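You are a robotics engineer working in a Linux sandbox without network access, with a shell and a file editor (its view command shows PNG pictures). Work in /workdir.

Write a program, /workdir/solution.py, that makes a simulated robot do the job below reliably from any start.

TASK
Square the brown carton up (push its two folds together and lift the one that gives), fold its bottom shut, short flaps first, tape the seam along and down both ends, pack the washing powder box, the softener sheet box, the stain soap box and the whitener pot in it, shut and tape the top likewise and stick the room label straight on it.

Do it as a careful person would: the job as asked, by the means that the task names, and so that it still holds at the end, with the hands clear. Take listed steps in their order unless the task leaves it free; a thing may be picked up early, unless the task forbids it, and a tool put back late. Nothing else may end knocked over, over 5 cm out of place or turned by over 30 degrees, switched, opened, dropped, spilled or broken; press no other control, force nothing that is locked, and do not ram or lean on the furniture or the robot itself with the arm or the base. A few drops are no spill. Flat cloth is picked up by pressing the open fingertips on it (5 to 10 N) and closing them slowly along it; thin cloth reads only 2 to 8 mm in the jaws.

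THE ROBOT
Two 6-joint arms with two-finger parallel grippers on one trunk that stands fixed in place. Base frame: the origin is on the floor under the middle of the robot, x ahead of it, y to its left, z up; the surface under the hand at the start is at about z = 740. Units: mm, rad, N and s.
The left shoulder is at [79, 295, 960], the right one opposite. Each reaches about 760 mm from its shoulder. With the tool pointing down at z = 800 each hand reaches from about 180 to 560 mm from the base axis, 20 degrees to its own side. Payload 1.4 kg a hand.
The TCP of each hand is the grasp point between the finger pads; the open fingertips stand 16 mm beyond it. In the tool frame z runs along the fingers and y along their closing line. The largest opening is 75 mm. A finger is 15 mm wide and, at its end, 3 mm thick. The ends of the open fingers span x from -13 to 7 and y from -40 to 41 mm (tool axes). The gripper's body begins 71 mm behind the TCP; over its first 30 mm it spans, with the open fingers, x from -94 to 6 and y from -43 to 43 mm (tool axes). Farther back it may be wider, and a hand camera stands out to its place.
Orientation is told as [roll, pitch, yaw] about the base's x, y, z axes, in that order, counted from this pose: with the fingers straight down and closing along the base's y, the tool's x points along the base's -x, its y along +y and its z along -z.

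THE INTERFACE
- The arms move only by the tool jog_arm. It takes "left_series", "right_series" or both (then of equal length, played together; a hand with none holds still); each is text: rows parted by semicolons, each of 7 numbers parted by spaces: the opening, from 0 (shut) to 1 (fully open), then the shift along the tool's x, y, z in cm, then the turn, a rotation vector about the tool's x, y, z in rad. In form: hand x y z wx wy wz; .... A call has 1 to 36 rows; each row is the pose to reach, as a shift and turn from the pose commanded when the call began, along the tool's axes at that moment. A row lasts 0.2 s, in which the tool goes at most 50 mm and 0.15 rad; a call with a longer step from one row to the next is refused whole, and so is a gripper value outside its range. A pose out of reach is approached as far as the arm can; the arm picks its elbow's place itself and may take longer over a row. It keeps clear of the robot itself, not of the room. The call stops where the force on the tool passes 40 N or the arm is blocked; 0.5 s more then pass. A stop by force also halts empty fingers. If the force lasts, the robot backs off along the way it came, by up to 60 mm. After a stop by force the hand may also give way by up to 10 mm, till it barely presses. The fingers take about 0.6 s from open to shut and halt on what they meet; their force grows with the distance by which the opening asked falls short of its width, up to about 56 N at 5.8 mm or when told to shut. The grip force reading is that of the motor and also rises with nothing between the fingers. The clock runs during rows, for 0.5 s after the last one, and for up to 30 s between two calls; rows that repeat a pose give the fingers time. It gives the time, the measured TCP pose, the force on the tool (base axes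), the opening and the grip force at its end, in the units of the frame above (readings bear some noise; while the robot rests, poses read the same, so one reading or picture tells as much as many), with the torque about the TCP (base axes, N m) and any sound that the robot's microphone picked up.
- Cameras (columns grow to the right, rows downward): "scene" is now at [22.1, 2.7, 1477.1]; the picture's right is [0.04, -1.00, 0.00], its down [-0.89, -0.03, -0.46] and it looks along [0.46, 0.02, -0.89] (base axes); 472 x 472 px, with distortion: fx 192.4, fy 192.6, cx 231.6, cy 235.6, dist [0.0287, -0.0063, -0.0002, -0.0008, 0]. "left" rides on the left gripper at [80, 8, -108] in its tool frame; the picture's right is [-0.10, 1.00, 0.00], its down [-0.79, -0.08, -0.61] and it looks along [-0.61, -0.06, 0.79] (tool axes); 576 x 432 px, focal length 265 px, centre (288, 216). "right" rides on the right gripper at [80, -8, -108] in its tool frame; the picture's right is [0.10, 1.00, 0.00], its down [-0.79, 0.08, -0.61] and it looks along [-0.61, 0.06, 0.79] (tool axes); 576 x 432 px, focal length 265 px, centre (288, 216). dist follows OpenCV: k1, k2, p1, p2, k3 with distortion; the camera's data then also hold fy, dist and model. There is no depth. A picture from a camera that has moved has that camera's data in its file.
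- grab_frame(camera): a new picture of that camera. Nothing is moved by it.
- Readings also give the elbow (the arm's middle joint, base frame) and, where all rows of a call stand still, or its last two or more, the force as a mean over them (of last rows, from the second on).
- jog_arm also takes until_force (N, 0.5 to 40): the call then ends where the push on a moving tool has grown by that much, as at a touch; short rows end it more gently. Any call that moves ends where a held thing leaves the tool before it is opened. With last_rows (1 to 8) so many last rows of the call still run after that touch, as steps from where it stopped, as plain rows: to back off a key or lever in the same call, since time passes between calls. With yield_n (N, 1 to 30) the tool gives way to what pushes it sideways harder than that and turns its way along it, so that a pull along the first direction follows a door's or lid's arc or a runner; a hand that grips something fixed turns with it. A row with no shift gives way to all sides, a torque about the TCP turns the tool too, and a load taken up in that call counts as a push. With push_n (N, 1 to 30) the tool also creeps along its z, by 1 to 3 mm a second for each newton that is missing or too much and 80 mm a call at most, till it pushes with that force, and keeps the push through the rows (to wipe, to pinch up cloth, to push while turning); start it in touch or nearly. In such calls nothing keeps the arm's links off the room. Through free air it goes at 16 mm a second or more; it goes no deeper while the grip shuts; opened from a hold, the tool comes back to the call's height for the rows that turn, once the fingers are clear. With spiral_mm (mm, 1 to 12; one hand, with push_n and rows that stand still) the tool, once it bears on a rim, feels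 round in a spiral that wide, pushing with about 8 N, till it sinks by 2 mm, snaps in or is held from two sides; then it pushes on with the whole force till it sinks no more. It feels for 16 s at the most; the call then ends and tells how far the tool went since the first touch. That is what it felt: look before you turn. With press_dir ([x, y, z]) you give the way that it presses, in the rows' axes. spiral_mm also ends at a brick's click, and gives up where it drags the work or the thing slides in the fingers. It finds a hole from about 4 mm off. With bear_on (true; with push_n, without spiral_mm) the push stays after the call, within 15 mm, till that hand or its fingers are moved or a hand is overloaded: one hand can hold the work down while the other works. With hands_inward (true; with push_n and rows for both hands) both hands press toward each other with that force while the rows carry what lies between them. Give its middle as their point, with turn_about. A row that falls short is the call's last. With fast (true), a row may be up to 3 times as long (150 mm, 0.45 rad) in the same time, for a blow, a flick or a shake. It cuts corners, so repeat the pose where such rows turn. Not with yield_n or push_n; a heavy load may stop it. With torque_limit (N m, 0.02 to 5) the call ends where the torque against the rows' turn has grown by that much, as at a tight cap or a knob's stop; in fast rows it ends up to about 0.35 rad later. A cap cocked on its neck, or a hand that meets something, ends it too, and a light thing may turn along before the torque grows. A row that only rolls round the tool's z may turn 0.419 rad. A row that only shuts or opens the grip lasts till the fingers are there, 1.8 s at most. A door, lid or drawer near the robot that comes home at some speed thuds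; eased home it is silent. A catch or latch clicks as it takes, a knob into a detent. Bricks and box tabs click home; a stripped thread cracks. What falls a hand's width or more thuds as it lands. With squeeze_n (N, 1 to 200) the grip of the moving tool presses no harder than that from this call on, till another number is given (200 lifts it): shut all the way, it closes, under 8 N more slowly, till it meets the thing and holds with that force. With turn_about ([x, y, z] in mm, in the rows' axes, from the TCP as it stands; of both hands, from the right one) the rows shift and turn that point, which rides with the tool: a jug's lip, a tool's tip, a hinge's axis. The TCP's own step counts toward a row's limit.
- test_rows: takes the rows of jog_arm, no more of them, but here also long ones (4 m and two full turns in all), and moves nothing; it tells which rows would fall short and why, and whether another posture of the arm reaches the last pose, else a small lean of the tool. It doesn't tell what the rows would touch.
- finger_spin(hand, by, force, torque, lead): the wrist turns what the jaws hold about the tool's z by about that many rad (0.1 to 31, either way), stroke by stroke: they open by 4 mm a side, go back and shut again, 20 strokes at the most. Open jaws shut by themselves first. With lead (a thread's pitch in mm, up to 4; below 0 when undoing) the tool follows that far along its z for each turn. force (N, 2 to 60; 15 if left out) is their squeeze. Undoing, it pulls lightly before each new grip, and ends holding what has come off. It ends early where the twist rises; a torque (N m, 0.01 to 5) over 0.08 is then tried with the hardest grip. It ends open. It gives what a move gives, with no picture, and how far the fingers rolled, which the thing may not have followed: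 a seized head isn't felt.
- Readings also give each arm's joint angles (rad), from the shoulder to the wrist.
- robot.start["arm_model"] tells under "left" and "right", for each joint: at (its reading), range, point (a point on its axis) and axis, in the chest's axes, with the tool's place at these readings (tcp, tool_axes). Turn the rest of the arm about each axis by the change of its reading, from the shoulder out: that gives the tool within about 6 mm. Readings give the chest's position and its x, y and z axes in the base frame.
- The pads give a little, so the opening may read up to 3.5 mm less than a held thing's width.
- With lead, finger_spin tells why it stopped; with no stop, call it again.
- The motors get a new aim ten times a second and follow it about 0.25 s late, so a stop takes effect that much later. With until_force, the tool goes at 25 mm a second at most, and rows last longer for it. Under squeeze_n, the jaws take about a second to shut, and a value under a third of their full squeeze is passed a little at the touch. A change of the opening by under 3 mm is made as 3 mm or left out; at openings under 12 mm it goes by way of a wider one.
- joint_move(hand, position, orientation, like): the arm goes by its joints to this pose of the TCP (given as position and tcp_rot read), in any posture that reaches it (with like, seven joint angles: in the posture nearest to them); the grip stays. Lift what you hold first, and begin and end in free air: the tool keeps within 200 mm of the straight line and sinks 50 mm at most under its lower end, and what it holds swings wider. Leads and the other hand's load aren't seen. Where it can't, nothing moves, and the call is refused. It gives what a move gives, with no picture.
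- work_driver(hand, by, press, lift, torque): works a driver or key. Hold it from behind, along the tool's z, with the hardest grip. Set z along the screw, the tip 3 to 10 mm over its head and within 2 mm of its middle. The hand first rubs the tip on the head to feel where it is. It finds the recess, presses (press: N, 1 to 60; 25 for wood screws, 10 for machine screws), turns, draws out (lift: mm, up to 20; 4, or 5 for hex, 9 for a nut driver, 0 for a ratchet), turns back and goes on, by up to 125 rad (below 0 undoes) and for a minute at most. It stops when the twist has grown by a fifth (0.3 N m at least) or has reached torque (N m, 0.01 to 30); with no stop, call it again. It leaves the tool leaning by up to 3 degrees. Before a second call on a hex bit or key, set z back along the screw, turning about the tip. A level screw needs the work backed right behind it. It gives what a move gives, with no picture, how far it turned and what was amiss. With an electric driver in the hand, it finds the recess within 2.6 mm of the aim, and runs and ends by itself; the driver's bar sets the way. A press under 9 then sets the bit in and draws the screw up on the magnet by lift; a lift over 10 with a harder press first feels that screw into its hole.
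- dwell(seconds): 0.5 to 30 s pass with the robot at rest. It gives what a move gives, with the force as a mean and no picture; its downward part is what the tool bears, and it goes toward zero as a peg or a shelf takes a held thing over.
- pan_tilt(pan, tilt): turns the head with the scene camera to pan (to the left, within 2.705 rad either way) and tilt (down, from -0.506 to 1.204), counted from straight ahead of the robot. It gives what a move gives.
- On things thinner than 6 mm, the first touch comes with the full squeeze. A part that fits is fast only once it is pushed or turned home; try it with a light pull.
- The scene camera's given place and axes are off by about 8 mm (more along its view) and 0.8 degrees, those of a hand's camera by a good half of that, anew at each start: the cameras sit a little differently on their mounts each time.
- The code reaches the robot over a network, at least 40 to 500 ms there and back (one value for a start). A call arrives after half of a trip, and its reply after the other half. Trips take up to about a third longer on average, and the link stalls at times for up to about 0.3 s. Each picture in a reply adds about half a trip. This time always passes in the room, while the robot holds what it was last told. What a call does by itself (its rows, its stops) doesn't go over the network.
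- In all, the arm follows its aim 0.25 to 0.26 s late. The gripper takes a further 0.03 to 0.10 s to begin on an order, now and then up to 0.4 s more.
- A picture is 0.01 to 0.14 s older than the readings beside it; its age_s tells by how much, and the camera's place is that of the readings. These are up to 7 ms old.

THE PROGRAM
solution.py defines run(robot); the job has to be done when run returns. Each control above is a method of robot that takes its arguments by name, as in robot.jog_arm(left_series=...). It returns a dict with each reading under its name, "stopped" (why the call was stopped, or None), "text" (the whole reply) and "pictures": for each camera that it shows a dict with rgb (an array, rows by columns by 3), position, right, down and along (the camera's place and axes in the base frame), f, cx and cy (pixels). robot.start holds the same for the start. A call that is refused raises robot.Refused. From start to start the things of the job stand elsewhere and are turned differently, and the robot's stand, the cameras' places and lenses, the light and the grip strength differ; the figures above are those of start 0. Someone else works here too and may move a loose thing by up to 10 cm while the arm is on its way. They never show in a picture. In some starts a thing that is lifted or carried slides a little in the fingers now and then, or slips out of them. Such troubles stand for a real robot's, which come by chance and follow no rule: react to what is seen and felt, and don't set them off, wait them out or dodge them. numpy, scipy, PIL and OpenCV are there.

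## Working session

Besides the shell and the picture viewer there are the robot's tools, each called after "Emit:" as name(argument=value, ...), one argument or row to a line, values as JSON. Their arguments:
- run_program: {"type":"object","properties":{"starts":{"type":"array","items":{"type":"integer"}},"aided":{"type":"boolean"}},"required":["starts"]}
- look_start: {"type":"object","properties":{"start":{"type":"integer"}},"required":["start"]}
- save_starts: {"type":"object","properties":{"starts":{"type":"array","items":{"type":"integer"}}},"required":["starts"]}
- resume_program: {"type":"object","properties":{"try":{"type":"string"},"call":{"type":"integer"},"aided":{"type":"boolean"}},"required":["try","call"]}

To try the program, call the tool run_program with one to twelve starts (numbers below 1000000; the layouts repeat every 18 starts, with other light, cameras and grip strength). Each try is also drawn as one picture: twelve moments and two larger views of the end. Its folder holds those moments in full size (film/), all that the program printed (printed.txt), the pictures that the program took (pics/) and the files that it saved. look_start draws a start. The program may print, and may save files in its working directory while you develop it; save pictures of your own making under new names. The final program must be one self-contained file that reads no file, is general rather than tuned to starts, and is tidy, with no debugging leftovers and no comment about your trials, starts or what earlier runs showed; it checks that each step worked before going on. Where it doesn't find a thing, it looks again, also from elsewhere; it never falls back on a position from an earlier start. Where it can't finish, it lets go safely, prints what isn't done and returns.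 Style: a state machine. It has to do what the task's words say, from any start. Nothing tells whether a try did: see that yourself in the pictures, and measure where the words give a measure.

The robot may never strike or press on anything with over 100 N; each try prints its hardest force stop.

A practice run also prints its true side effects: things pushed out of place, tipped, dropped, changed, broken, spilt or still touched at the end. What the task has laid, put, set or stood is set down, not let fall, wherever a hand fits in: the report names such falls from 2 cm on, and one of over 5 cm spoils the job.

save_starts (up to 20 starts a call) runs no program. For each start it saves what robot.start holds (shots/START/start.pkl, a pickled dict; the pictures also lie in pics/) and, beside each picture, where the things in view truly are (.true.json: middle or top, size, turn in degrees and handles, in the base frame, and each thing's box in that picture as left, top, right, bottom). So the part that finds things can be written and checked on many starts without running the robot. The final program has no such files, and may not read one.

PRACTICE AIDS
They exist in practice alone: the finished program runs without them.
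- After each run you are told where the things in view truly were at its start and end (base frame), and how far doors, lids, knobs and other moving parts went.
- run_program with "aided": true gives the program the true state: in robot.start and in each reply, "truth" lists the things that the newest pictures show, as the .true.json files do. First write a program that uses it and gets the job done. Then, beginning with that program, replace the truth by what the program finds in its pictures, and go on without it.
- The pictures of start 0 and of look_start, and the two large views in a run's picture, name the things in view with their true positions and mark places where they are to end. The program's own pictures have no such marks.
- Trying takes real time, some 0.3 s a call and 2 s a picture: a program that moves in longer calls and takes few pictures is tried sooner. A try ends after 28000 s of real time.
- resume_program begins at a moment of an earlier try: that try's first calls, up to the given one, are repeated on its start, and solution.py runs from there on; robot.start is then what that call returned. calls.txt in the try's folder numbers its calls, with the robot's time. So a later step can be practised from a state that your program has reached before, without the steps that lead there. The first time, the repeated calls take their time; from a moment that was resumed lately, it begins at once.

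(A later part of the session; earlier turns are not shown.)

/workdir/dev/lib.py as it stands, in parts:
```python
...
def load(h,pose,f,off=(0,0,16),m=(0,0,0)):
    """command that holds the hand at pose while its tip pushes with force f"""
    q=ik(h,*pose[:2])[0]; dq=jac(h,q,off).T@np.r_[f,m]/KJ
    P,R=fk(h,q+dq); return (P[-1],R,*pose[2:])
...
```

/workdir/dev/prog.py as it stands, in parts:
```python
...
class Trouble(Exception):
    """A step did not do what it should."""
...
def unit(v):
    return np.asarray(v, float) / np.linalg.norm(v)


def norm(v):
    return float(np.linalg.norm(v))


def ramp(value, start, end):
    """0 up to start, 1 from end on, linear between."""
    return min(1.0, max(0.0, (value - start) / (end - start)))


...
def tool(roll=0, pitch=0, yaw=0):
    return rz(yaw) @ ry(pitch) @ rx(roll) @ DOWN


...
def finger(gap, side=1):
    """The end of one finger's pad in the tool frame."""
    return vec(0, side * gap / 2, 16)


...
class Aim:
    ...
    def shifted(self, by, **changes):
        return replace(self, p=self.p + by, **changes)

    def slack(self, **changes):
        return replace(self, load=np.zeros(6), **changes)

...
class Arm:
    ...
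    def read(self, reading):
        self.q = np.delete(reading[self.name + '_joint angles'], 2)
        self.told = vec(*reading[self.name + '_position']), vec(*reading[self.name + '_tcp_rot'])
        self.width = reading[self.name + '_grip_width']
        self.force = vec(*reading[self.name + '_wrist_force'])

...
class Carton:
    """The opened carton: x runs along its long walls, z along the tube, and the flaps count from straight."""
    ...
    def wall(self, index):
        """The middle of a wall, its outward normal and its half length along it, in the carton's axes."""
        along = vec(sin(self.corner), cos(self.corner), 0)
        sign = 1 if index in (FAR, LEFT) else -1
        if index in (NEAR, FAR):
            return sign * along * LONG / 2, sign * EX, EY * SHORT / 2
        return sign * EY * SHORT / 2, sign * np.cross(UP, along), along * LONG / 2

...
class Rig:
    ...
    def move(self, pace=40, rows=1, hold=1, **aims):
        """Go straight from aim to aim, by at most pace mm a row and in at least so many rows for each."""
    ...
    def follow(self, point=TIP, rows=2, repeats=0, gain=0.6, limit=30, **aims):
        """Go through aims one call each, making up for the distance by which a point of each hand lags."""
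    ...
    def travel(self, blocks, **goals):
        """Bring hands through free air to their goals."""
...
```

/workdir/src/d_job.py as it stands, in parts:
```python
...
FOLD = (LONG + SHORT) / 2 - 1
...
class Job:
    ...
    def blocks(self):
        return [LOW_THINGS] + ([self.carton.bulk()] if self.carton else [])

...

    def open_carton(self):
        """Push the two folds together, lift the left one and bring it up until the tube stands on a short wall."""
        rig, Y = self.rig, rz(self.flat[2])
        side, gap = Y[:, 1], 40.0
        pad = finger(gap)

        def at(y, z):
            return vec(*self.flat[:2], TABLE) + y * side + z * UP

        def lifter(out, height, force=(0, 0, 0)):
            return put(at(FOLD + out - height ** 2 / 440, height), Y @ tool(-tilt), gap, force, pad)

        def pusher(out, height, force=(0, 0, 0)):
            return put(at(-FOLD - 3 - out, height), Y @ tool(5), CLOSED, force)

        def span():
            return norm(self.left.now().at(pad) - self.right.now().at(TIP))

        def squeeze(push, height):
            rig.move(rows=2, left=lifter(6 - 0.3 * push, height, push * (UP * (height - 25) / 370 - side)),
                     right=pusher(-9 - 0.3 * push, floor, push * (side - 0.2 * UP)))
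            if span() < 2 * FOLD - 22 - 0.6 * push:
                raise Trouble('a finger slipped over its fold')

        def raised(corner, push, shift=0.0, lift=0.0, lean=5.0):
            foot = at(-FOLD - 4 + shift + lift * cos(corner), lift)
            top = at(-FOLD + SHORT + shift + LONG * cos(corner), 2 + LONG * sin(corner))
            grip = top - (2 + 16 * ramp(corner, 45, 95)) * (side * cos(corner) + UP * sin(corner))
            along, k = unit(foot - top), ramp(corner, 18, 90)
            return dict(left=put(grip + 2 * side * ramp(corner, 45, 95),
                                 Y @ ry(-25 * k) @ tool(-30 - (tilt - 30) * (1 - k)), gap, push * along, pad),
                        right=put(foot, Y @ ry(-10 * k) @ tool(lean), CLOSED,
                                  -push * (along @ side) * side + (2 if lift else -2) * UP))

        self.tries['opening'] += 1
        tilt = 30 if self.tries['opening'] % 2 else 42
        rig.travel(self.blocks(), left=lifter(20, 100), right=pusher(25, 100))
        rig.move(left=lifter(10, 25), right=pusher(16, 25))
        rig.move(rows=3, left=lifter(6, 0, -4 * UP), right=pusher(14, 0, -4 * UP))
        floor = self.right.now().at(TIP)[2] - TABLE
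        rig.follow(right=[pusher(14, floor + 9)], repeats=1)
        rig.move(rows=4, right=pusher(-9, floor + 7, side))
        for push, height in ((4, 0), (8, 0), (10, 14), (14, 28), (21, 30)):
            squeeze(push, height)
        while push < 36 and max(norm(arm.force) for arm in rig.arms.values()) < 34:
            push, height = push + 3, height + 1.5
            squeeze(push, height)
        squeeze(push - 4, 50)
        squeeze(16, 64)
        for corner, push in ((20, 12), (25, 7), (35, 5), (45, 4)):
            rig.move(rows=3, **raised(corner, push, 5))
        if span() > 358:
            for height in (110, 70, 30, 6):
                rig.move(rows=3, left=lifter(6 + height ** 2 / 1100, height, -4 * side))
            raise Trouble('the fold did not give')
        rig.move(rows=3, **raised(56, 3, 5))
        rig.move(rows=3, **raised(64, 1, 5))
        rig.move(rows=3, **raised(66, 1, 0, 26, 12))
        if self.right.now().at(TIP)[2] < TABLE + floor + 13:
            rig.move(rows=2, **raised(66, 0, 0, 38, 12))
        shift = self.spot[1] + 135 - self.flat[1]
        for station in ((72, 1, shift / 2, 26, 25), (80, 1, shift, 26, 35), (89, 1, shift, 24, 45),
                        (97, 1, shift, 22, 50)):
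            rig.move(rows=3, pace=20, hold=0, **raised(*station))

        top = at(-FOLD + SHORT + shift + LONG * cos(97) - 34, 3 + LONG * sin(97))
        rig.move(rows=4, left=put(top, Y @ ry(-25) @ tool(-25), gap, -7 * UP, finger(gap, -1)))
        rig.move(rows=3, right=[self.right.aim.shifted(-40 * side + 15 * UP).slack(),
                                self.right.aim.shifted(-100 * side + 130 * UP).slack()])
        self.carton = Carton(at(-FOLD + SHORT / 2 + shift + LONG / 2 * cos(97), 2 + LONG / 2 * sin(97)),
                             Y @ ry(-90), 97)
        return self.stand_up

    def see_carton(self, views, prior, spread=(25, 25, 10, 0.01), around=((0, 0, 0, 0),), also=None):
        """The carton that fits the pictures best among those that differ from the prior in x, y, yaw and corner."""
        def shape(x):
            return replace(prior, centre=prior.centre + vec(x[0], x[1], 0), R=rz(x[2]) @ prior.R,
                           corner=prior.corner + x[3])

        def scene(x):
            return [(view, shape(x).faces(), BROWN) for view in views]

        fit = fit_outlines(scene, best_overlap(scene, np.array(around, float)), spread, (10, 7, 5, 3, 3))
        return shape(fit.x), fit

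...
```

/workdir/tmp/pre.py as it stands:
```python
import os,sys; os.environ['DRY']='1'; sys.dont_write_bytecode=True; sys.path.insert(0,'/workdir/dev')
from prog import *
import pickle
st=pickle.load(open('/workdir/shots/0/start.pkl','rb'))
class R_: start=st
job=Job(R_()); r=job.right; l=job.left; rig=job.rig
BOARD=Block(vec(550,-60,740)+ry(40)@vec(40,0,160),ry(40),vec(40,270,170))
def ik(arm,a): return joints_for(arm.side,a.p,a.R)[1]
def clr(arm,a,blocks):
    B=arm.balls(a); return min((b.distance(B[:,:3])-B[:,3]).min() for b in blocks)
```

```bash
cd /workdir && grep -n -A22 "== .* open_carton" runs/080_start8/log.txt | cut -c1-200; echo; grep -A18 "== .* open_carton" runs/080_start0/log.txt | cut -c1-200
```

```text
34:== 48 open_carton clock 112
35-49 open_cart:1336 l[415,123,823] e[0,0,1] r1 w1 F7 r[401,-286,820] e[-1,1,0] r0 w1 F7 mid(402,-80,746) y-92 t0 
36-50 open_cart:1336 l[412,121,766] e[-4,0,1] r1 w1 F3 r[400,-275,761] e[-2,3,-1] r1 w1 F2 mid(402,-80,746) y-92 t0 
37-51 open_cart:1336 l[411,120,745] e[-5,4,2] r2 w1 F9 r[399,-274,738] e[-3,-1,-2] r1 w1 F6 mid(402,-80,746) y-92 t0 
38-52 open_cart:1336 r[399,-273,741] e[-3,1,-7] r1 w1 F3 mid(402,-80,746) y-92 t0 
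39-53 open_cart:1336 r[400,-272,745] e[-4,2,-6] r1 w1 F4 mid(402,-80,746) y-92 t0 
40-54 open_cart:1336 r[402,-258,745] e[-1,-9,0] r1 w0 F8 mid(402,-80,746) y-92 t0 
41-55 open_cart:1336 l[418,116,751] e[3,-1,6] r0 w1 F5 r[398,-256,742] e[-5,1,2] r1 w1 F6 mid(404,-80,746) y-94 t1 
42-56 open_cart:1336 l[417,95,759] e[1,-22,15] r4 w1 F1 r[404,-223,744] e[1,32,4] r6 w1 F3 mid(407,-46,746) y-93 t0 
43-57 open_cart:1336 l[409,96,774] e[-6,-24,8] r5 w1 F4 r[404,-220,746] e[1,36,5] r7 w1 F3 mid(407,-43,746) y-93 t0 
44-58 open_cart:1336 l[418,106,763] e[2,-14,12] r3 w1 F5 r[402,-241,743] e[-1,18,2] r4 w1 F5 mid(407,-43,746) y-93 t0 
45-59 open_cart:1336 l[417,144,757] e[1,-1,0] r0 w1 F3 r[397,-285,745] e[-5,-1,-5] r1 w1 F7 mid(407,-43,746) y-93 t0 
46-60 open_cart:1336 l[420,135,822] e[4,-1,-1] r0 w1 F2 r[406,-286,819] e[4,-2,-1] r1 w1 F2 mid(407,-43,746) y-93 t0 
47-  # 62 ['taken']
48-   fit find_flat:852 [414.  -37.9  -3.3] 37 / 53 mid(407,-43,746) y-93 t0 
49-63 place_fla:963 l[409,61,842] e[-1,-1,2] r0 w1 F9 r[403,-136,841] e[-1,1,1] r0 w1 F8 mid(407,-43,746) y-93 t0 
50-64 place_fla:964 l[402,65,762] e[-7,2,-3] r1 w1 F2 r[400,-139,764] e[-5,-1,-1] r1 w1 F2 mid(407,-43,746) y-93 t0 
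51-65 place_fla:965 l[401,66,749] e[-8,3,-2] r1 w1 F10 r[398,-139,752] e[-6,-2,1] r1 w1 F9 mid(407,-43,746) y-93 t0 
52-66 place_fla:966 l[384,23,752] e[-12,-7,1] r2 w1 F11 r[400,-180,750] e[-1,-9,-1] r2 w1 F9 mid(397,-78,746) y-87 t0 
53-67 place_fla:967 l[393,29,754] e[-2,-1,0] r1 w1 F4 r[400,-173,751] e[0,-3,-3] r1 w1 F3 mid(397,-78,746) y-88 t0 
54-68 place_fla:968 l[401,28,839] e[5,-2,-1] r1 w1 F2 r[405,-168,838] e[5,3,-2] r1 w1 F4 mid(397,-78,746) y-88 t0 
55-  # 70 ['taken']
56-   fit find_flat:852 [403.8 -72.7   2.3] 40 / 53 mid(397,-78,746) y-88 t0 

== 50 open_carton clock 126
51 open_cart:1336 l[409,116,821] e[-3,2,-2] r1 w1 F7 r[417,-295,823] e[0,1,3] r1 w2 F8 mid(407,-86,746) y-89 t0 
52 open_cart:1336 l[407,112,762] e[-5,-1,-3] r1 w1 F3 r[415,-287,762] e[-2,0,0] r0 w2 F3 mid(407,-86,746) y-89 t0 
53 open_cart:1336 l[404,114,738] e[-8,7,-4] r2 w1 F9 r[416,-284,738] e[-1,-1,-2] r1 w2 F3 mid(407,-86,746) y-89 t0 
54 open_cart:1336 r[412,-282,740] e[-5,1,-6] r1 w2 F4 mid(407,-86,746) y-89 t0 
55 open_cart:1336 r[415,-281,744] e[-5,2,-6] r1 w2 F5 mid(407,-86,746) y-89 t0 
56 open_cart:1336 r[415,-263,742] e[-2,-5,-2] r1 w2 F5 mid(406,-76,746) y-90 t1 
57 open_cart:1336 l[406,112,738] e[-5,1,0] r2 w0 F10 r[414,-263,739] e[-2,-2,0] r0 w1 F7 mid(407,-75,747) y-90 t2 
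58 open_cart:1336 l[406,112,738] e[-5,1,0] r2 w0 F10 r[414,-261,739] e[-2,-1,0] r1 w1 F11 mid(408,-75,747) y-90 t2 
59 open_cart:1336 l[407,112,747] e[-4,1,-5] r2 w0 F10 r[414,-261,739] e[-2,-1,0] r1 w1 F12 mid(408,-75,751) y-90 t3 
60 open_cart:1336 l[408,111,760] e[-4,1,-6] r2 w0 F10 r[414,-260,739] e[-3,-1,0] r1 w1 F12 mid(408,-76,758) y-90 t5 
61 open_cart:1336 l[408,110,762] e[-4,1,-6] r2 w0 F13 r[414,-260,740] e[-3,-1,0] r1 w1 F16 mid(408,-76,758) y-90 t5 
62 open_cart:1336 l[408,108,763] e[-3,1,-5] r1 w0 F17 r[414,-259,740] e[-3,-1,0] r1 w0 F19 mid(409,-76,759) y-90 t6 
63 open_cart:1336 l[409,108,764] e[-2,2,-4] r1 w0 F20 r[413,-258,740] e[-3,-1,0] r1 w0 F21 mid(409,-76,759) y-91 t6 
64 open_cart:1336 l[408,108,764] e[-3,2,-4] r1 w0 F23 r[414,-257,740] e[-2,-1,1] r1 w0 F24 mid(409,-76,759) y-91 t6 
65 open_cart:1336 l[408,107,764] e[-3,2,-4] r1 w0 F27 r[413,-255,740] e[-3,0,0] r1 w0 F28 mid(409,-76,759) y-91 t6 
66 open_cart:1336 l[408,106,765] e[-3,2,-3] r1 w0 F29 r[413,-255,740] e[-3,-1,0] r1 w0 F31 mid(409,-76,759) y-91 t6 
67 open_cart:1336 l[408,105,767] e[-3,2,-2] r1 w0 F32 r[413,-254,740] e[-3,-1,0] r1 w0 F35 mid(410,-76,760) y-91 t6 
68 open_cart:1336 l[404,109,761] e[-7,-4,1] r1 w0 F5 r[413,-258,739] e[-4,3,-1] r1 w1 F7 mid(407,-75,758) y-90 t5 
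```

```bash
cd /workdir && ls runs/080_start8/film runs/080_start8/pics | head -60; python - <<'E'
import json,glob
for f in glob.glob('shots/8/pics/*true.json')[:1]:
    for t in json.load(open(f))['things']:
        if 'tray' in t['name']: print(t)
E
grep -A12 "== .* open_carton" runs/080_start4/log.txt | cut -c1-200; awk '/^(7[0-9]|8[0-9]|9[0-9]|1[0-5][0-9]) open/' runs/080_start8/log.txt | cut -c1-170
```

```text
runs/080_start8/film:
00_0s.png
01_31s.png
02_51s.png
03_79s.png
04_105s.png
05_118s.png
06_141s.png
07_164s.png
08_192s.png
09_217s.png
10_253s.png
11_279s.png

runs/080_start8/pics:
000_left.json
000_left.png
000_right.json
000_right.png
000_scene.json
000_scene.png
007_scene.json
007_scene.png
010_left.json
010_left.png
012_left.json
012_left.png
015_left.json
015_left.png
017_left.json
017_left.png
020_left.json
020_left.png
022_left.json
022_left.png
025_left.json
025_left.png
032_right.json
032_right.png
035_right.json
035_right.png
037_right.json
037_right.png
040_right.json
040_right.png
042_right.json
042_right.png
045_right.json
045_right.png
047_right.json
047_right.png
050_scene.json
050_scene.png
062_scene.json
062_scene.png
079_scene.json
079_scene.png
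088_scene.json
088_scene.png
105_scene.json
{'name': 'goods tray', 'centre': [341.0, 301.0, 746.0], 'size': [190.0, 270.0, 12.0], 'yaw': 116.0, 'tilt': 0, 'foot_top_z': [740.0, 752.0], 'box': [100, 204, 179, 292]}
== 49 open_carton clock 118
50 open_cart:1336 l[405,125,822] e[-2,1,-1] r1 w2 F7 r[402,-286,821] e[0,0,1] r1 w2 F9 B(405,-156,751) L(410,29,748) 
51 open_cart:1336 l[403,124,763] e[-4,2,-2] r1 w2 F3 r[398,-277,761] e[-4,0,-1] r1 w2 F2 B(405,-156,751) L(410,29,748) 
52 open_cart:1336 l[402,121,741] e[-4,5,-2] r2 w2 F8 r[402,-274,737] e[-1,-1,-3] r1 w2 F4 B(405,-156,751) L(410,29,748) 
53 open_cart:1336 r[397,-273,740] e[-5,0,-6] r1 w2 F5 B(405,-156,751) L(410,29,748) 
54 open_cart:1336 r[401,-272,744] e[-5,0,-6] r1 w2 F4 B(405,-156,751) L(410,29,748) 
55 open_cart:1336 r[401,-260,743] e[-2,-11,-1] r2 w2 F8 B(405,-152,751) L(410,33,749) 
56 open_cart:1336 l[406,120,744] e[-1,1,3] r1 w2 F5 r[399,-259,741] e[-4,-1,2] r1 w2 F4 B(405,-153,750) L(412,32,751) 
57 open_cart:1336 l[406,118,744] e[-1,0,4] r1 w2 F8 r[398,-259,741] e[-4,-2,2] r1 w1 F11 B(405,-153,750) L(413,32,751) 
58 open_cart:1336 l[406,118,749] e[-1,1,-6] r1 w2 F10 r[399,-259,739] e[-3,-2,0] r0 w1 F10 B(405,-153,750) L(413,32,753) 
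59 open_cart:1336 l[405,118,763] e[-1,2,-6] r1 w2 F10 r[400,-257,738] e[-3,-2,-1] r0 w1 F12 B(406,-153,754) L(412,32,764) 
60 open_cart:1336 l[406,117,764] e[0,2,-7] r1 w1 F13 r[400,-257,738] e[-3,-2,-1] r0 w1 F17 B(406,-153,754) L(413,32,765) 
61 open_cart:1336 l[407,116,766] e[0,2,-5] r1 w1 F15 r[401,-255,739] e[-2,-1,-1] r0 w0 F19 B(407,-153,758) L(414,32,770) lw=6
71 open_cart:1337 l[391,130,821] e[-5,2,-2] r1 w6 F4 r[412,-284,822] e[-1,1,2] r0 w1 F8 mid(397,-78,746) y-88 t0 
72 open_cart:1337 l[393,126,765] e[-3,0,0] r1 w6 F2 r[408,-275,763] e[-4,1,1] r1 w1 F4 mid(397,-78,746) y-88 t0 
73 open_cart:1337 l[391,126,742] e[-5,6,-1] r2 w6 F9 r[409,-272,738] e[-3,-1,-2] r1 w1 F6 mid(397,-78,746) y-88 t0 
74 open_cart:1337 r[406,-272,740] e[-6,0,-7] r1 w1 F4 mid(397,-78,746) y-88 t0 
75 open_cart:1337 r[410,-271,745] e[-5,0,-6] r1 w1 F4 mid(397,-78,746) y-88 t0 
76 open_cart:1337 r[408,-256,744] e[-3,-9,-1] r1 w0 F9 mid(397,-78,746) y-88 t0 
77 open_cart:1337 l[395,125,744] e[-1,1,2] r1 w6 F6 r[405,-256,743] e[-6,-3,3] r1 w0 F7 mid(398,-79,747) y-89 t0 
78 open_cart:1337 l[395,124,745] e[-1,1,3] r1 w6 F8 r[405,-256,742] e[-6,-3,2] r2 w0 F11 mid(398,-79,747) y-89 t0 
79 open_cart:1337 l[389,97,761] e[-7,-25,5] r5 w6 F4 r[408,-219,744] e[-4,33,4] r6 w1 F3 mid(401,-41,746) y-89 t0 
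80 open_cart:1337 l[396,97,773] e[1,-28,9] r6 w6 F4 r[406,-217,744] e[-5,37,3] r7 w1 F6 mid(401,-37,746) y-89 t0 
81 open_cart:1337 l[397,109,757] e[1,-17,9] r4 w6 F3 r[409,-239,742] e[-2,17,1] r4 w1 F5 mid(401,-37,746) y-89 t0 
82 open_cart:1337 l[389,150,749] e[-6,-1,-5] r1 w6 F7 r[408,-282,744] e[-4,-1,-6] r1 w1 F4 mid(402,-35,746) y-89 t0 
83 open_cart:1337 l[399,139,822] e[4,-4,-1] r1 w6 F3 r[414,-282,819] e[2,-1,-1] r0 w1 F3 mid(402,-35,746) y-89 t0 
94 open_cart:1338 l[412,124,824] e[1,1,1] r1 w2 F8 r[401,-286,822] e[-2,0,2] r0 w1 F8 mid(398,-78,746) y-90 t0 
95 open_cart:1338 l[406,122,765] e[-4,0,0] r1 w2 F3 r[400,-276,762] e[-4,1,0] r1 w1 F3 mid(398,-78,746) y-90 t0 
96 open_cart:1338 l[407,118,747] e[-4,2,4] r1 w1 F9 r[400,-274,738] e[-3,-1,-2] r1 w1 F5 mid(398,-80,746) y-90 t0 
97 open_cart:1338 r[399,-273,741] e[-4,0,-6] r1 w1 F5 mid(398,-80,746) y-90 t0 
98 open_cart:1338 r[402,-272,746] e[-4,0,-5] r1 w1 F4 mid(398,-80,746) y-90 t0 
99 open_cart:1338 r[400,-259,743] e[-3,-10,-2] r1 w0 F8 mid(398,-80,746) y-90 t0 
100 open_cart:1338 l[409,107,754] e[-1,-9,7] r2 w2 F4 r[403,-243,742] e[-1,13,2] r3 w1 F3 mid(400,-66,747) y-90 t0 
101 open_cart:1338 l[410,99,759] e[-1,-16,11] r3 w2 F1 r[403,-225,743] e[0,30,3] r6 w1 F3 mid(402,-47,746) y-90 t0 
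102 open_cart:1338 l[399,100,772] e[-12,-17,3] r4 w2 F8 r[402,-222,744] e[-1,35,2] r7 w1 F4 mid(402,-43,746) y-91 t0 
103 open_cart:1338 l[410,107,763] e[0,-11,10] r3 w2 F6 r[404,-241,743] e[1,18,2] r3 w1 F4 mid(402,-43,746) y-91 t0 
104 open_cart:1338 l[415,143,763] e[3,0,4] r1 w2 F8 r[398,-285,744] e[-5,-1,-6] r1 w1 F8 mid(402,-43,746) y-91 t0 
105 open_cart:1338 l[408,135,822] e[-3,1,-1] r1 w2 F5 r[406,-286,821] e[3,-2,1] r1 w1 F1 mid(402,-43,746) y-91 t0 
116 open_cart:1339 l[398,126,823] e[0,0,0] r1 w2 F3 r[409,-283,822] e[1,1,2] r1 w1 F7 mid(397,-77,746) y-89 t0 
117 open_cart:1339 l[395,125,763] e[-4,1,-2] r1 w2 F3 r[408,-273,762] e[0,2,0] r0 w1 F2 mid(397,-77,746) y-89 t0 
118 open_cart:1339 l[393,123,743] e[-6,4,0] r1 w2 F10 r[405,-271,738] e[-3,0,-2] r1 w1 F6 mid(397,-78,746) y-89 t0 
119 open_cart:1339 r[403,-270,741] e[-5,1,-6] r1 w1 F4 mid(397,-78,746) y-89 t0 
120 open_cart:1339 r[407,-269,745] e[-4,3,-5] r1 w1 F4 mid(397,-78,746) y-89 t0 
121 open_cart:1339 r[406,-256,744] e[-2,-9,-1] r1 w0 F11 mid(397,-78,746) y-89 t0 
122 open_cart:1339 l[400,121,747] e[1,1,4] r1 w2 F6 r[402,-255,743] e[-6,-1,3] r1 w0 F7 mid(398,-79,746) y-90 t1 
123 open_cart:1339 l[402,119,748] e[3,0,5] r0 w2 F9 r[401,-256,742] e[-7,-3,2] r1 w0 F12 mid(399,-79,746) y-91 t1 
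124 open_cart:1339 l[394,96,767] e[-5,-23,10] r5 w2 F3 r[406,-214,744] e[-2,38,4] r7 w1 F2 mid(402,-36,746) y-90 t0 
125 open_cart:1339 l[395,100,773] e[-4,-22,8] r5 w2 F5 r[404,-217,744] e[-4,37,3] r8 w1 F4 mid(402,-35,746) y-90 t0 
126 open_cart:1339 l[404,110,762] e[5,-13,13] r4 w2 F5 r[404,-238,742] e[-3,18,1] r3 w1 F5 mid(402,-35,746) y-90 t0 
127 open_cart:1339 l[399,147,755] e[1,0,0] r0 w2 F3 r[404,-283,745] e[-4,-2,-5] r1 w1 F4 mid(402,-35,746) y-90 t0 
128 open_cart:1339 l[402,137,823] e[4,-1,1] r1 w2 F2 r[410,-283,820] e[2,-2,0] r0 w1 F3 mid(402,-35,746) y-90 t0 
139 open_cart:1340 l[411,129,824] e[2,1,1] r0 w9 F8 r[407,-284,822] e[1,1,2] r1 w1 F7 mid(400,-78,746) y-89 t0 
140 open_cart:1340 l[405,129,764] e[-4,2,-2] r1 w9 F3 r[405,-276,761] e[-1,1,-1] r0 w1 F2 mid(400,-78,746) y-89 t0 
141 open_cart:1340 l[406,126,742] e[-4,5,-2] r2 w9 F6 r[404,-274,738] e[-2,-1,-2] r1 w1 F6 mid(400,-78,746) y-89 t0 
142 open_cart:1340 r[402,-272,740] e[-4,1,-7] r1 w1 F4 mid(400,-78,746) y-89 t0 
143 open_cart:1340 r[405,-271,745] e[-4,2,-6] r1 w1 F5 mid(400,-78,746) y-89 t0 
144 open_cart:1340 r[402,-256,743] e[-4,-8,-2] r1 w0 F9 mid(400,-78,746) y-89 t0 
145 open_cart:1340 l[410,121,746] e[1,-3,4] r0 w9 F6 r[401,-253,742] e[-5,1,2] r1 w0 F7 mid(401,-75,747) y-90 t1 
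146 open_cart:1340 l[410,120,746] e[1,-3,4] r0 w10 F7 r[401,-252,742] e[-5,2,2] r1 w0 F9 mid(401,-75,746) y-90 t1 
147 open_cart:1340 l[407,120,749] e[-2,-2,-7] r1 w10 F10 r[403,-251,741] e[-3,2,1] r1 w0 F10 mid(400,-74,747) y-89 t1 
148 open_cart:1340 l[407,120,763] e[-2,-1,-7] r1 w10 F10 r[403,-251,740] e[-3,2,0] r1 w0 F10 mid(400,-74,753) y-89 t3 
149 open_cart:1340 l[411,118,766] e[2,-2,-6] r0 w10 F14 r[403,-250,739] e[-3,2,-1] r1 w0 F17 mid(402,-74,754) y-90 t4 
150 open_cart:1340 l[413,117,770] e[4,-2,-2] r1 w10 F15 r[403,-249,738] e[-4,2,-2] r1 w0 F19 mid(403,-74,756) y-90 t6 lw=6
151 open_cart:1340 l[407,120,766] e[-3,-6,2] r1 w10 F4 r[402,-248,739] e[-4,7,-3] r1 w0 F5 mid(400,-73,754) y-90 t6 lw=5
152 open_cart:1340 l[411,121,751] e[1,-5,3] r1 w9 F4 r[401,-251,738] e[-6,5,-3] r1 w1 F6 mid(402,-74,747) y-90 t2 
153 open_cart:1340 l[405,153,749] e[-4,2,-5] r1 w9 F6 r[398,-283,744] e[-8,-1,-6] r2 w1 F6 mid(401,-74,746) y-90 t0 
154 open_cart:1340 l[416,143,824] e[6,0,1] r1 w9 F4 r[410,-283,820] e[4,-1,0] r0 w1 F2 mid(401,-74,746) y-90 t0 
```

View /workdir/runs/080_start8/film.png

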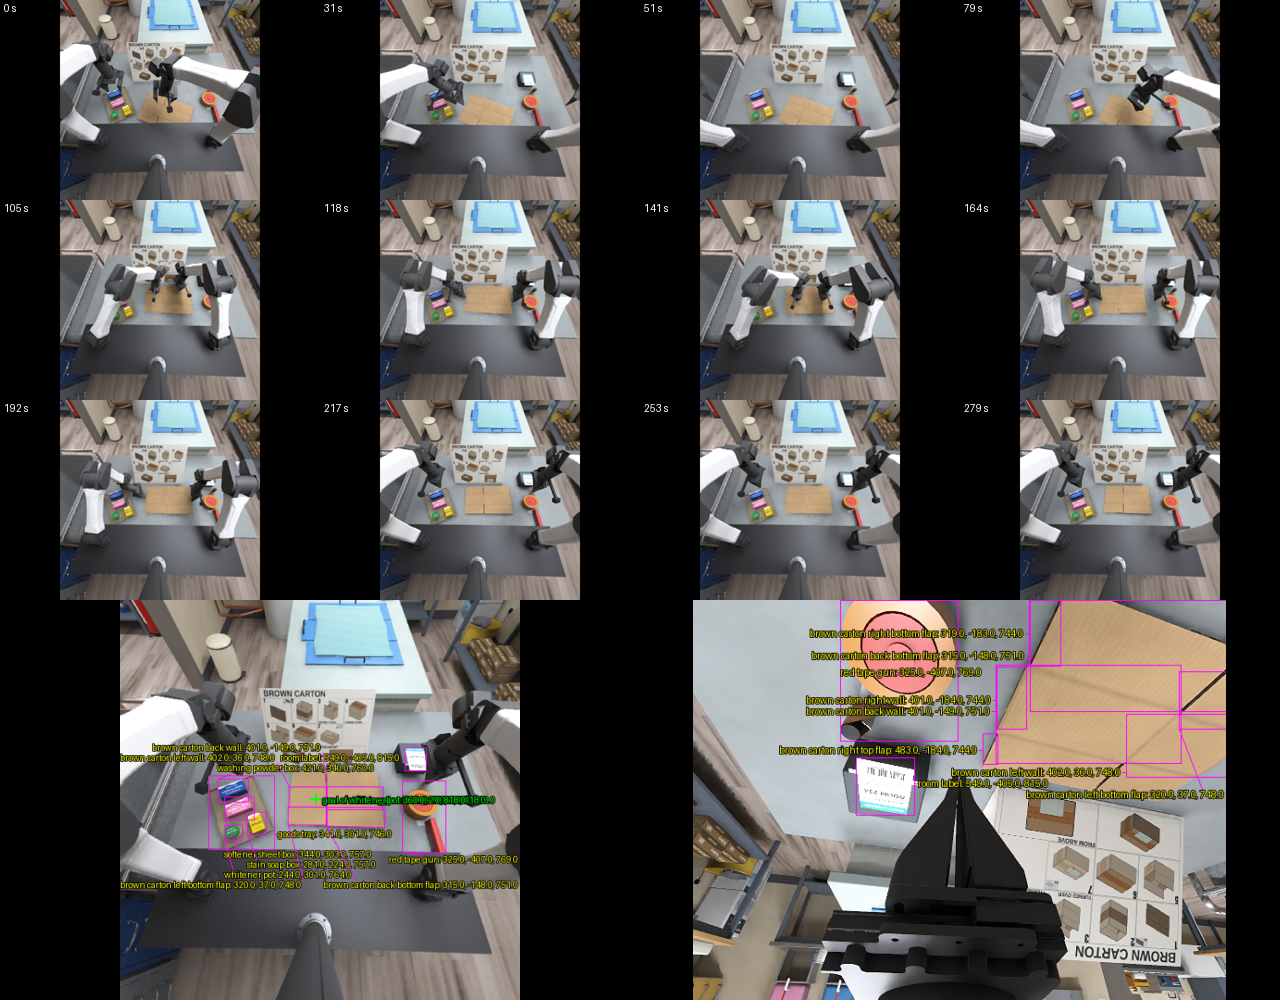

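```bash
cd /workdir && cat > tmp/fr.py <<'E'
exec(open('tmp/pre.py').read())
import glob
np.set_printoptions(precision=1,suppress=True,linewidth=200)
for f in sorted(glob.glob('runs/080_*/data.pkl'))+['runs/079_start12/data.pkl']:
    D=pickle.load(open(f,'rb'))
    for h in ('left','right'):
        d=[x for x in D if x[2]==h]
        S=np.array([x[3] for x in d]);Q=np.array([x[4] for x in d]);W=np.array([x[5] for x in d]);free=np.array([not x[7].any() for x in d])
        lag=(S-Q)*1000; dq=np.diff(Q,axis=0,prepend=Q[:1])*1000
        out=[]
        for j in range(6):
            o=[]
            for lo,hi in ((0,3),(3,40),(40,150),(150,9999)):
                m=free&(abs(dq[:,j])>=lo)&(abs(dq[:,j])<hi)
                o.append('%3.0f/%3.0f'%tuple(np.median(lag[m&(W[:,j]==s),j]) if (m&(W[:,j]==s)).any() else np.nan for s in (1,-1)))
            out.append('j%d f%2.0f '%(j,d[-1][6][j]*1000)+' '.join(o))
        print(f[5:16],h); [print('    ',' | '.join(out[i:i+3])) for i in (0,3)]
E
python tmp/fr.py
```

```text
080_start0/ left
     j0 f 4   5/ -4   5/ -5   3/ -5   3/ -6 | j1 f18  14/-25 nan/-26  12/-16  22/-20 | j2 f16  11/-17   9/-10  16/-22  13/-23
     j3 f16  11/nan  15/nan  13/-12  14/-14 | j4 f14   8/-12   7/-15  10/ -9  14/-20 | j5 f16  10/-12  12/-12  13/-12  11/-14
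080_start0/ right
     j0 f 7   5/ -6   7/nan   5/ -5   5/ -7 | j1 f15   7/-30 nan/-29  16/-26  19/-17 | j2 f16  18/-13  11/-18  11/-17  14/-25
     j3 f20  14/nan  15/-33  18/-10  21/-20 | j4 f17  12/-13  10/-15  14/-14  15/-14 | j5 f20  13/-14  16/-13 nan/-18  17/-16
080_start4/ left
     j0 f 5   1/ -3   5/ -6   4/ -6   3/ -5 | j1 f17 nan/-21  18/-19  14/-20  20/-17 | j2 f17   9/-19   7/-18  12/-19  17/-20
     j3 f16 nan/-18  12/-17  15/-10  18/-15 | j4 f15  -1/-14   9/-18  12/-13  16/-24 | j5 f17  12/-10   9/-14   8/-14  13/-15
080_start4/ right
     j0 f 8   6/ -5   8/nan   6/ -6   8/ -9 | j1 f13 nan/-26 nan/-32  14/-16  20/-19 | j2 f18  10/-16  15/-18   9/-19  17/-21
     j3 f19  14/nan  16/-29  14/-15  18/-19 | j4 f16  13/-14  12/-17  15/-18  13/-16 | j5 f18   6/-10  10/ -9 nan/-12  11/-13
080_start8/ left
     j0 f 6   4/-12   3/ -6   6/ -5   4/ -6 | j1 f15  20/-19  14/-16  15/-23  20/-19 | j2 f19 nan/-13   6/-14  11/-17  17/-24
     j3 f18  11/nan  11/-16  13/-14  21/-19 | j4 f17  12/-13  14/-16  15/-14  16/-21 | j5 f15  11/-13   9/-11   7/-11  14/-12
080_start8/ right
     j0 f 9   7/ -7   8/ -8   7/ -8   7/-11 | j1 f14 nan/-29  12/-30  16/-18  19/-19 | j2 f15   8/-15  14/-12  10/-15  15/-18
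     j3 f17  13/-23  13/nan  13/-12  20/-16 | j4 f19  14/-15  13/-18  17/-18  19/-20 | j5 f22  11/-15  13/nan  12/-18  16/-19
079_start12 left
     j0 f 6   6/ -1   3/ -8   4/ -6   7/ -6 | j1 f18  -2/-15  24/-26   9/-24  14/-18 | j2 f17  11/-10  20/ -6   7/-15  17/-17
     j3 f22  16/ -8  10/-18   2/-21  22/-24 | j4 f19  12/-17  15/-19  17/-16  20/-26 | j5 f18  20/-12  13/ -8 nan/-22  15/-19
079_start12 right
     j0 f 8   6/ -1   7/-11 105/nan   6/ -5 | j1 f14  14/-14  36/-19  18/-23  16/-19 | j2 f19  22/-17  16/-18  11/-18  16/-22
     j3 f19  11/nan  19/-21  20/ -3  18/-18 | j4 f18  15/-10  37/-13  13/-23  18/-21 | j5 f18  13/-15  12/-14 nan/-15  17/-17
```

```bash
cd /workdir && python - <<'E'
s=open('src/d_job.py').read()
a=s.index("    def open_carton(self):"); b=s.index("    def see_carton(")
new='''    def open_carton(self):
        """Push the two folds together, lift the left one and bring it up until the tube stands on a short wall."""
        rig, Y, middle = self.rig, rz(self.flat[2]), vec(*self.flat[:2], TABLE)
        side = Y[:, 1]
        self.tries['opening'] += 1
        narrow, tilt = ((3, 50), (9, 30), (6, 40), (11, 30))[self.tries['opening'] % 4]

        def at(y, z):
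            return middle + y * side + z * UP

        def lifter(out, height, force=(0, 0, 0)):
            return put(at(FOLD + out - height ** 2 / 600, height), Y @ tool(-tilt), narrow, force, finger(narrow))

        def pusher(out, height, force=(0, 0, 0)):
            return put(at(-FOLD - 3 - out, height), Y @ tool(5), CLOSED, force)

        def outs():
            return ((self.left.now().at(finger(self.left.width)) - middle) @ side - FOLD,
                    (middle - self.right.now().at(TIP)) @ side - FOLD - 3)

        def squeeze(push, height):
            rig.move(rows=2, left=lifter(left_out - 0.3 * push, height, push * (UP * (height - 15) / 370 - side)),
                     right=pusher(right_out - 0.3 * push, floor + 2, push * (side - 0.1 * UP)))
            if sum(outs()) < left_out + right_out - 18 - 0.6 * push:
                raise Trouble('a finger slipped over its fold')

        def raised(corner, push, shift=0.0, lift=0.0, lean=5.0):
            foot = at(-FOLD - 4 + shift + lift * cos(corner), lift)
            top = at(-FOLD + SHORT + shift + LONG * cos(corner), 2 + LONG * sin(corner))
            grip = top - (2 + 16 * ramp(corner, 45, 95)) * (side * cos(corner) + UP * sin(corner))
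            along, k, gap = unit(foot - top), ramp(corner, 18, 90), narrow + (40 - narrow) * ramp(corner, 30, 55)
            return dict(left=put(grip + 2 * side * ramp(corner, 45, 95),
                                 Y @ ry(-25 * k) @ tool(-30 - (tilt - 30) * (1 - k)), gap, push * along, finger(gap)),
                        right=put(foot, Y @ ry(-10 * k) @ tool(lean), CLOSED,
                                  -push * (along @ side) * side + (2 if lift else -2) * UP))

        rig.travel(self.blocks(), left=lifter(24, 100), right=pusher(25, 100))
        rig.move(left=lifter(18, 25), right=pusher(16, 25))
        rig.move(rows=3, left=lifter(16, 0, -4 * UP), right=pusher(14, 0, -4 * UP))
        floor, left_out = self.right.now().at(TIP)[2] - TABLE, outs()[0]
        rig.follow(right=[pusher(14, floor + 10)], repeats=1)
        rig.move(rows=5, right=pusher(2 - left_out, floor + 7, 4 * side))
        rig.move(rows=2, left=lifter(left_out, 0, -6 * side - 4 * UP),
                 right=pusher(2 - left_out, floor + 3, 7 * side - UP))
        left_out, right_out = outs()
        if left_out + right_out < -22:
            raise Trouble('a finger slipped over its fold')
        for push, height in ((8, 12), (10, 24), (15, 30), (21, 30)):
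            squeeze(push, height)
        while push < 30 and max(norm(arm.force) for arm in rig.arms.values()) < 33:
            push, height = push + 3, height + 1.5
            squeeze(push, height)
        squeeze(push - 4, 48)
        squeeze(16, 62)
        middle = middle + side * (left_out - right_out - 4) / 2
        for corner, push in ((20, 12), (25, 8), (35, 6), (45, 4)):
            rig.move(rows=3, **raised(corner, push))
        if norm(self.left.now().p - self.right.now().p) > 372:
            for height in (110, 70, 30, 6):
                rig.move(rows=3, left=lifter(height ** 2 / 4000, height, -4 * side))
            raise Trouble('the fold did not give')
        rig.move(rows=3, **raised(56, 3))
        rig.move(rows=3, **raised(64, 1))
        rig.move(rows=3, **raised(66, 1, -5, 26, 12))
        if self.right.now().at(TIP)[2] < TABLE + floor + 13:
            rig.move(rows=2, **raised(66, 0, -5, 38, 12))
        shift = self.spot[1] + 135 - middle[1]
        for station in ((72, 1, shift / 2, 26, 25), (80, 1, shift, 26, 35), (89, 1, shift, 24, 45),
                        (97, 1, shift, 22, 50)):
            rig.move(rows=3, pace=20, hold=0, **raised(*station))

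        top = at(-FOLD + SHORT + shift + LONG * cos(97) - 34, 3 + LONG * sin(97))
        rig.move(rows=4, left=put(top, Y @ ry(-25) @ tool(-25), 40, -7 * UP, finger(40, -1)))
        rig.move(rows=3, right=[self.right.aim.shifted(-40 * side + 15 * UP).slack(),
                                self.right.aim.shifted(-100 * side + 130 * UP).slack()])
        self.carton = Carton(at(-FOLD + SHORT / 2 + shift + LONG / 2 * cos(97), 2 + LONG / 2 * sin(97)),
                             Y @ ry(-90), 97)
        return self.stand_up

'''
s=s[:a]+new+s[b:]
open('src/d_job.py','w').write(s)
E
sed -n '/== 92/,$p' runs/079_start12/log.txt | cut -c1-210; sed -n '/== 76/,/== 92/p' runs/079_start12/log.txt | cut -c1-210; grep -E "^(6[4-9]|7[0-6]) " runs/079_start12/log.txt | cut -c1-200
```

```text
== 92 fold_short_flaps clock 197
    plan fold_shor:1143 ['left'] spare -8
93 fold_shor:1143 l[213,-17,950] e[-2,0,-2] r0 w75 F7 mid(395,-42,867) y-178 t87 lw=88
94 fold_shor:1147 l[242,-14,947] e[0,1,0] r0 w75 F7 r[505,-8,958] e[-3,2,4] r1 w3 F8 mid(395,-42,867) y-178 t87 lw=88
95 fold_shor:1147 l[256,-15,948] e[-2,-1,0] r0 w75 F9 r[505,-7,958] e[-6,4,6] r1 w3 F2 mid(396,-42,867) y-178 t87 lw=89 rBf=8
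96 fold_shor:1147 l[267,-14,947] e[-3,-2,1] r1 w75 F11 r[509,-7,958] e[-3,7,7] r2 w3 F7 mid(402,-41,867) y-178 t88 lw=89 rBf=15
97 fold_shor:1147 l[280,-12,941] e[-1,-2,0] r1 w75 F10 r[509,-11,957] e[-3,5,8] r3 w3 F13 mid(403,-40,864) y-180 t89 lw=91 rBf=30
98 fold_shor:1147 l[292,-12,932] e[1,-3,2] r1 w75 F9 r[509,-10,956] e[-2,5,9] r3 w3 F5 mid(403,-40,864) y-180 t89 lw=91 rBf=48
99 fold_shor:1147 l[300,-13,917] e[6,-4,3] r2 w75 F8 r[510,-11,956] e[-1,4,10] r3 w3 F9 mid(403,-40,864) y-180 t90 lw=91 rBf=67
100 fold_shor:1147 l[302,-13,900] e[9,-6,1] r2 w75 F5 r[510,-11,956] e[0,3,10] r3 w3 F13 mid(403,-40,864) y-180 t90 ftf=2 lw=91 rBf=89
101 fold_shor:1147 l[296,-12,879] e[7,-6,-3] r2 w75 F7 r[511,-13,956] e[2,1,11] r3 w3 F7 mid(403,-39,864) y-180 t90 ftf=3 lw=91 rBf=114
102 fold_shor:1147 l[284,-12,863] e[1,-6,-4] r2 w75 F5 r[512,-13,956] e[4,-1,12] r3 w3 F11 mid(402,-39,864) y180 t90 ftf=3 lw=91 rBf=136
103 fold_shor:1147 l[287,-8,867] e[1,-3,-3] r1 w55 F2 r[509,-6,956] e[4,4,12] r3 w3 F11 mid(399,-34,864) y-179 t90 ftf=4 lw=89 rBf=138
104 fold_shor:1147 l[294,-7,874] e[7,0,1] r1 w40 F1 r[505,-5,956] e[0,7,14] r3 w3 F9 mid(395,-33,864) y-179 t90 ftf=3 lw=89 rBf=131
105 fold_shor:1147 l[287,-11,873] e[5,-1,1] r1 w28 F5 r[502,-8,956] e[-5,8,15] r3 w3 F12 mid(393,-36,864) y-179 t90 lw=90 rBf=146
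106 fold_shor:1147 l[288,-12,874] e[6,-2,3] r1 w28 F5 r[503,-9,955] e[-8,8,15] r3 w3 F13 mid(393,-37,864) y-179 t90 lw=90 rBf=146
107 fold_shor:1149 dwell  mid(393,-37,864) y-179 t90 lw=90 rBf=146
108 fold_shor:1150 r[507,-10,961] e[-1,0,6] r1 w30 F7 mid(392,-38,864) y-178 t90 lBf=-4 lw=90 rBf=146
109 fold_shor:1151 r[532,-50,968] e[-4,2,-2] r1 w14 F2 mid(392,-38,864) y-178 t90 lBf=-4 lw=90 rBf=146
110 fold_shor:1158 r[524,-55,964] e[5,-2,-7] r0 w14 F12 l[284,-15,874] e[2,-5,3] r1 w28 F4 mid(389,-40,864) y-178 t90 lw=89 rBf=146
111 fold_shor:1158 r[500,-56,967] e[0,-2,-7] r1 w13 F13 l[283,-11,872] e[2,-3,3] r1 w28 F9 mid(387,-38,866) y-180 t90 lBf=11 lw=88 rBf=146
112 fold_shor:1158 r[486,-56,963] e[-1,-2,-10] r2 w13 F14 l[283,-10,873] e[2,-3,4] r1 w28 F7 mid(386,-38,867) y-180 t90 lBf=20 lw=87 rBf=146
113 fold_shor:1158 r[480,-57,960] e[4,-2,-8] r1 w13 F14 l[283,-10,873] e[3,-3,5] r1 w28 F8 mid(386,-38,867) y-180 t90 lBf=24 lw=86 rBf=146
114 fold_shor:1158 r[475,-53,953] e[12,2,-2] r2 w13 F8 l[284,-8,873] e[4,-1,7] r1 w28 F6 mid(385,-36,865) y-179 t90 lBf=32 lw=85 rBf=147
115 fold_shor:1158 r[477,-56,950] e[13,1,12] r3 w45 F6 l[279,-7,872] e[1,1,7] r1 w28 F6 mid(382,-37,864) y179 t90 lBf=45 lw=85 rBf=148
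116 fold_shor:1158 r[481,-54,942] e[7,2,27] r4 w74 F11 l[277,-8,872] e[-3,2,8] r1 w28 F9 mid(379,-38,864) y179 t90 fBf=-5 lBf=66 lw=85 rBf=149
  # 117 ['right hand out of reach, approached as far as the arm can: row 2 (row 2: the arm would meet the other arm; short by 4.0 mm and 0.0 rad)']
117 fold_shor:1158 r[485,-59,896] e[7,-1,11] r2 w75 F8 l[276,-8,871] e[-7,3,8] r1 w27 F9 mid(381,-39,864) y178 t90 fBf=-5 lBf=125 lw=87 rBf=149
  # 118 ['right hand out of reach, approached as far as the arm can: row 1 (row 1: the arm would meet the other arm; short by 17.0 mm and 0.052 rad)']
118 fold_shor:1158 r[487,-60,893] e[3,-4,22] r2 w75 F8 l[276,-9,871] e[-10,4,8] r1 w27 F8 mid(381,-39,864) y178 t90 fBf=-5 lBf=128 lw=87 rBf=149
  # 119 ['right hand out of reach, approached as far as the arm can: row 2 (row 2: the arm would meet the other arm; short by 7.0 mm and 0.035 rad)']
119 fold_shor:1158 r[484,-60,889] e[-3,-7,25] r2 w55 F8 l[280,-9,869] e[-10,4,6] r1 w28 F11 mid(385,-39,864) y180 t90 lBf=129 lw=91 rBf=148
  # 120 ['stopped in row 2 (left hand): the arm was blocked (hand on something outside); the commanded pose is now the measured one']
120 fold_shor:1158 r[486,-59,890] e[0,0,0] r0 w40 F2 l[282,-11,869] e[0,0,0] r0 w28 F2 mid(389,-39,864) y-179 t90 lBf=131 lw=92 rBf=148
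TROUBLE the arm was stopped: stopped in row 2 (left hand): the arm was blocked (hand on something outside); the commanded pose is now the measured one
== 76 stand_up clock 153
  # 77 ['taken']
   fit see_carto:1063 [  6.  -12.6  -5.3   4.7] 50 / 66 mid(411,-36,851) y83 t102 lw=101
   seen [410.  -35.  851.2] yaw -6.7 corner 101.7 [0, 0, 0, 0]
79 stand_up:1077 r[249,-15,979] e[-1,-1,-5] r1 w61 F3 mid(411,-36,851) y83 t102 lw=101
80 stand_up:1078 r[318,-23,953] e[-1,-1,-3] r1 w61 F6 mid(411,-36,851) y83 t102 lw=101
81 stand_up:1079 r[324,-17,978] e[5,5,22] r4 w3 F5 mid(413,-34,851) y83 t102 lBf=-17 lw=102
82 stand_up:1083 l[410,228,990] e[1,5,-3] r2 w40 F5 mid(413,-34,851) y83 t102 lBf=-17 lw=102
83 stand_up:1092 r[476,42,987] e[3,-3,-3] r1 w3 F14 mid(370,-31,894) y-158 t85 lBf=-10 lw=68
== 83 square_up clock 176
  # 84 ['taken']
   fit see_carto:1063 [-7.2  2.6  1.7  9. ] 24 / 72 mid(370,-31,894) y-158 t85 lBf=-10 lw=68
   seen [372.8 -32.4 898. ] yaw 1.7 corner 69.0 [0, 0, 0, 0]
85 square_up:1107 l[356,-39,1060] e[0,0,-1] r0 w2 F8 mid(370,-31,894) y-158 t85 lBf=-10 lw=68
86 square_up:1108 l[356,-39,985] e[-1,0,-6] r1 w2 F10 mid(371,-31,894) y-158 t85 lBf=-10 lw=68
87 square_up:1110 l[336,69,995] e[-7,-20,4] r5 w1 F9 r[438,-104,979] e[10,4,-11] r1 w3 F12 mid(359,-57,884) y133 t87 fBf=-11 lBf=-7 lw=135
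88 square_up:1112 dwell  mid(359,-57,884) y133 t87 fBf=-11 lBf=-7 lw=135
89 square_up:1114 l[322,-11,989] e[0,1,-2] r0 w2 F9 r[491,-5,993] e[4,2,4] r2 w3 F1 mid(382,-37,890) y-180 t86 lBf=-12 lw=90
90 square_up:1116 l[317,169,1065] e[2,3,4] r2 w2 F6 mid(383,-37,890) y-180 t87 lBf=-12 lw=90
91 square_up:1118 r[504,-9,958] e[-5,1,4] r2 w3 F10 mid(394,-42,867) y-178 t87 ftf=2 lw=89
  # 92 ['taken']
   fit see_carto:1063 [-9.2  1.7  4.2 -0.3] 51 / 96 mid(395,-42,867) y-178 t87 lw=88
   seen [390.8 -33.3 863. ] yaw 4.2 corner 89.7 [0, 0, 0, 0]
== 92 fold_short_flaps clock 197
64 open_cart:1031 l[408,117,820] e[0,5,-7] r1 w40 F13 r[401,-225,740] e[2,4,0] r0 w0 F11 mid(414,-42,778) y-92 t18 lw=18
65 open_cart:1031 l[405,113,837] e[-2,8,-7] r2 w40 F10 r[401,-226,740] e[2,2,0] r0 w0 F8 mid(412,-45,787) y-92 t23 lw=22
66 open_cart:1031 l[404,99,869] e[-2,12,-8] r3 w40 F8 r[401,-226,741] e[2,2,1] r0 w0 F7 mid(411,-53,803) y-91 t32 lw=32
67 open_cart:1031 l[403,74,903] e[-2,12,-3] r2 w40 F8 r[401,-227,741] e[3,2,1] r0 w0 F7 mid(410,-66,820) y-91 t44 lw=44
68 open_cart:1036 l[403,38,935] e[0,9,6] r1 w40 F8 r[401,-228,741] e[2,1,1] r1 w0 F7 mid(410,-84,836) y-92 t56 lw=56
69 open_cart:1037 l[403,9,953] e[1,7,11] r1 w40 F7 r[401,-229,741] e[2,-1,1] r1 w0 F7 mid(410,-98,845) y-92 t65 lw=66
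70 open_cart:1038 l[407,-4,955] e[5,6,10] r2 w40 F12 r[393,-236,759] e[-6,-13,-7] r4 w1 F6 mid(408,-111,853) y-95 t66 lw=73
71 open_cart:1044 l[410,48,958] e[7,6,7] r2 w40 F9 r[401,-173,765] e[0,-21,-1] r5 w1 F6 mid(414,-51,858) y-95 t69 lw=78
72 open_cart:1044 l[413,86,968] e[10,0,13] r3 w40 F8 r[401,-99,760] e[-1,-15,-6] r4 w1 F5 mid(416,3,861) y-97 t79 lw=87
73 open_cart:1044 l[409,49,973] e[7,-5,18] r4 w40 F8 r[400,-93,760] e[-2,-6,-4] r2 w1 F1 mid(414,-14,864) y83 t91 lw=98
74 open_cart:1044 l[406,16,972] e[5,-10,20] r5 w40 F8 r[402,-94,760] e[0,-4,-2] r1 w1 F3 mid(412,-31,863) y83 t100 lw=108
75 open_cart:1047 l[407,10,968] e[-2,-13,14] r4 w39 F10 mid(411,-35,863) y83 t102 lw=110
76 open_cart:1048 r[403,-193,891] e[3,-2,-1] r1 w1 F4 mid(411,-36,851) y83 t102 lw=101
```

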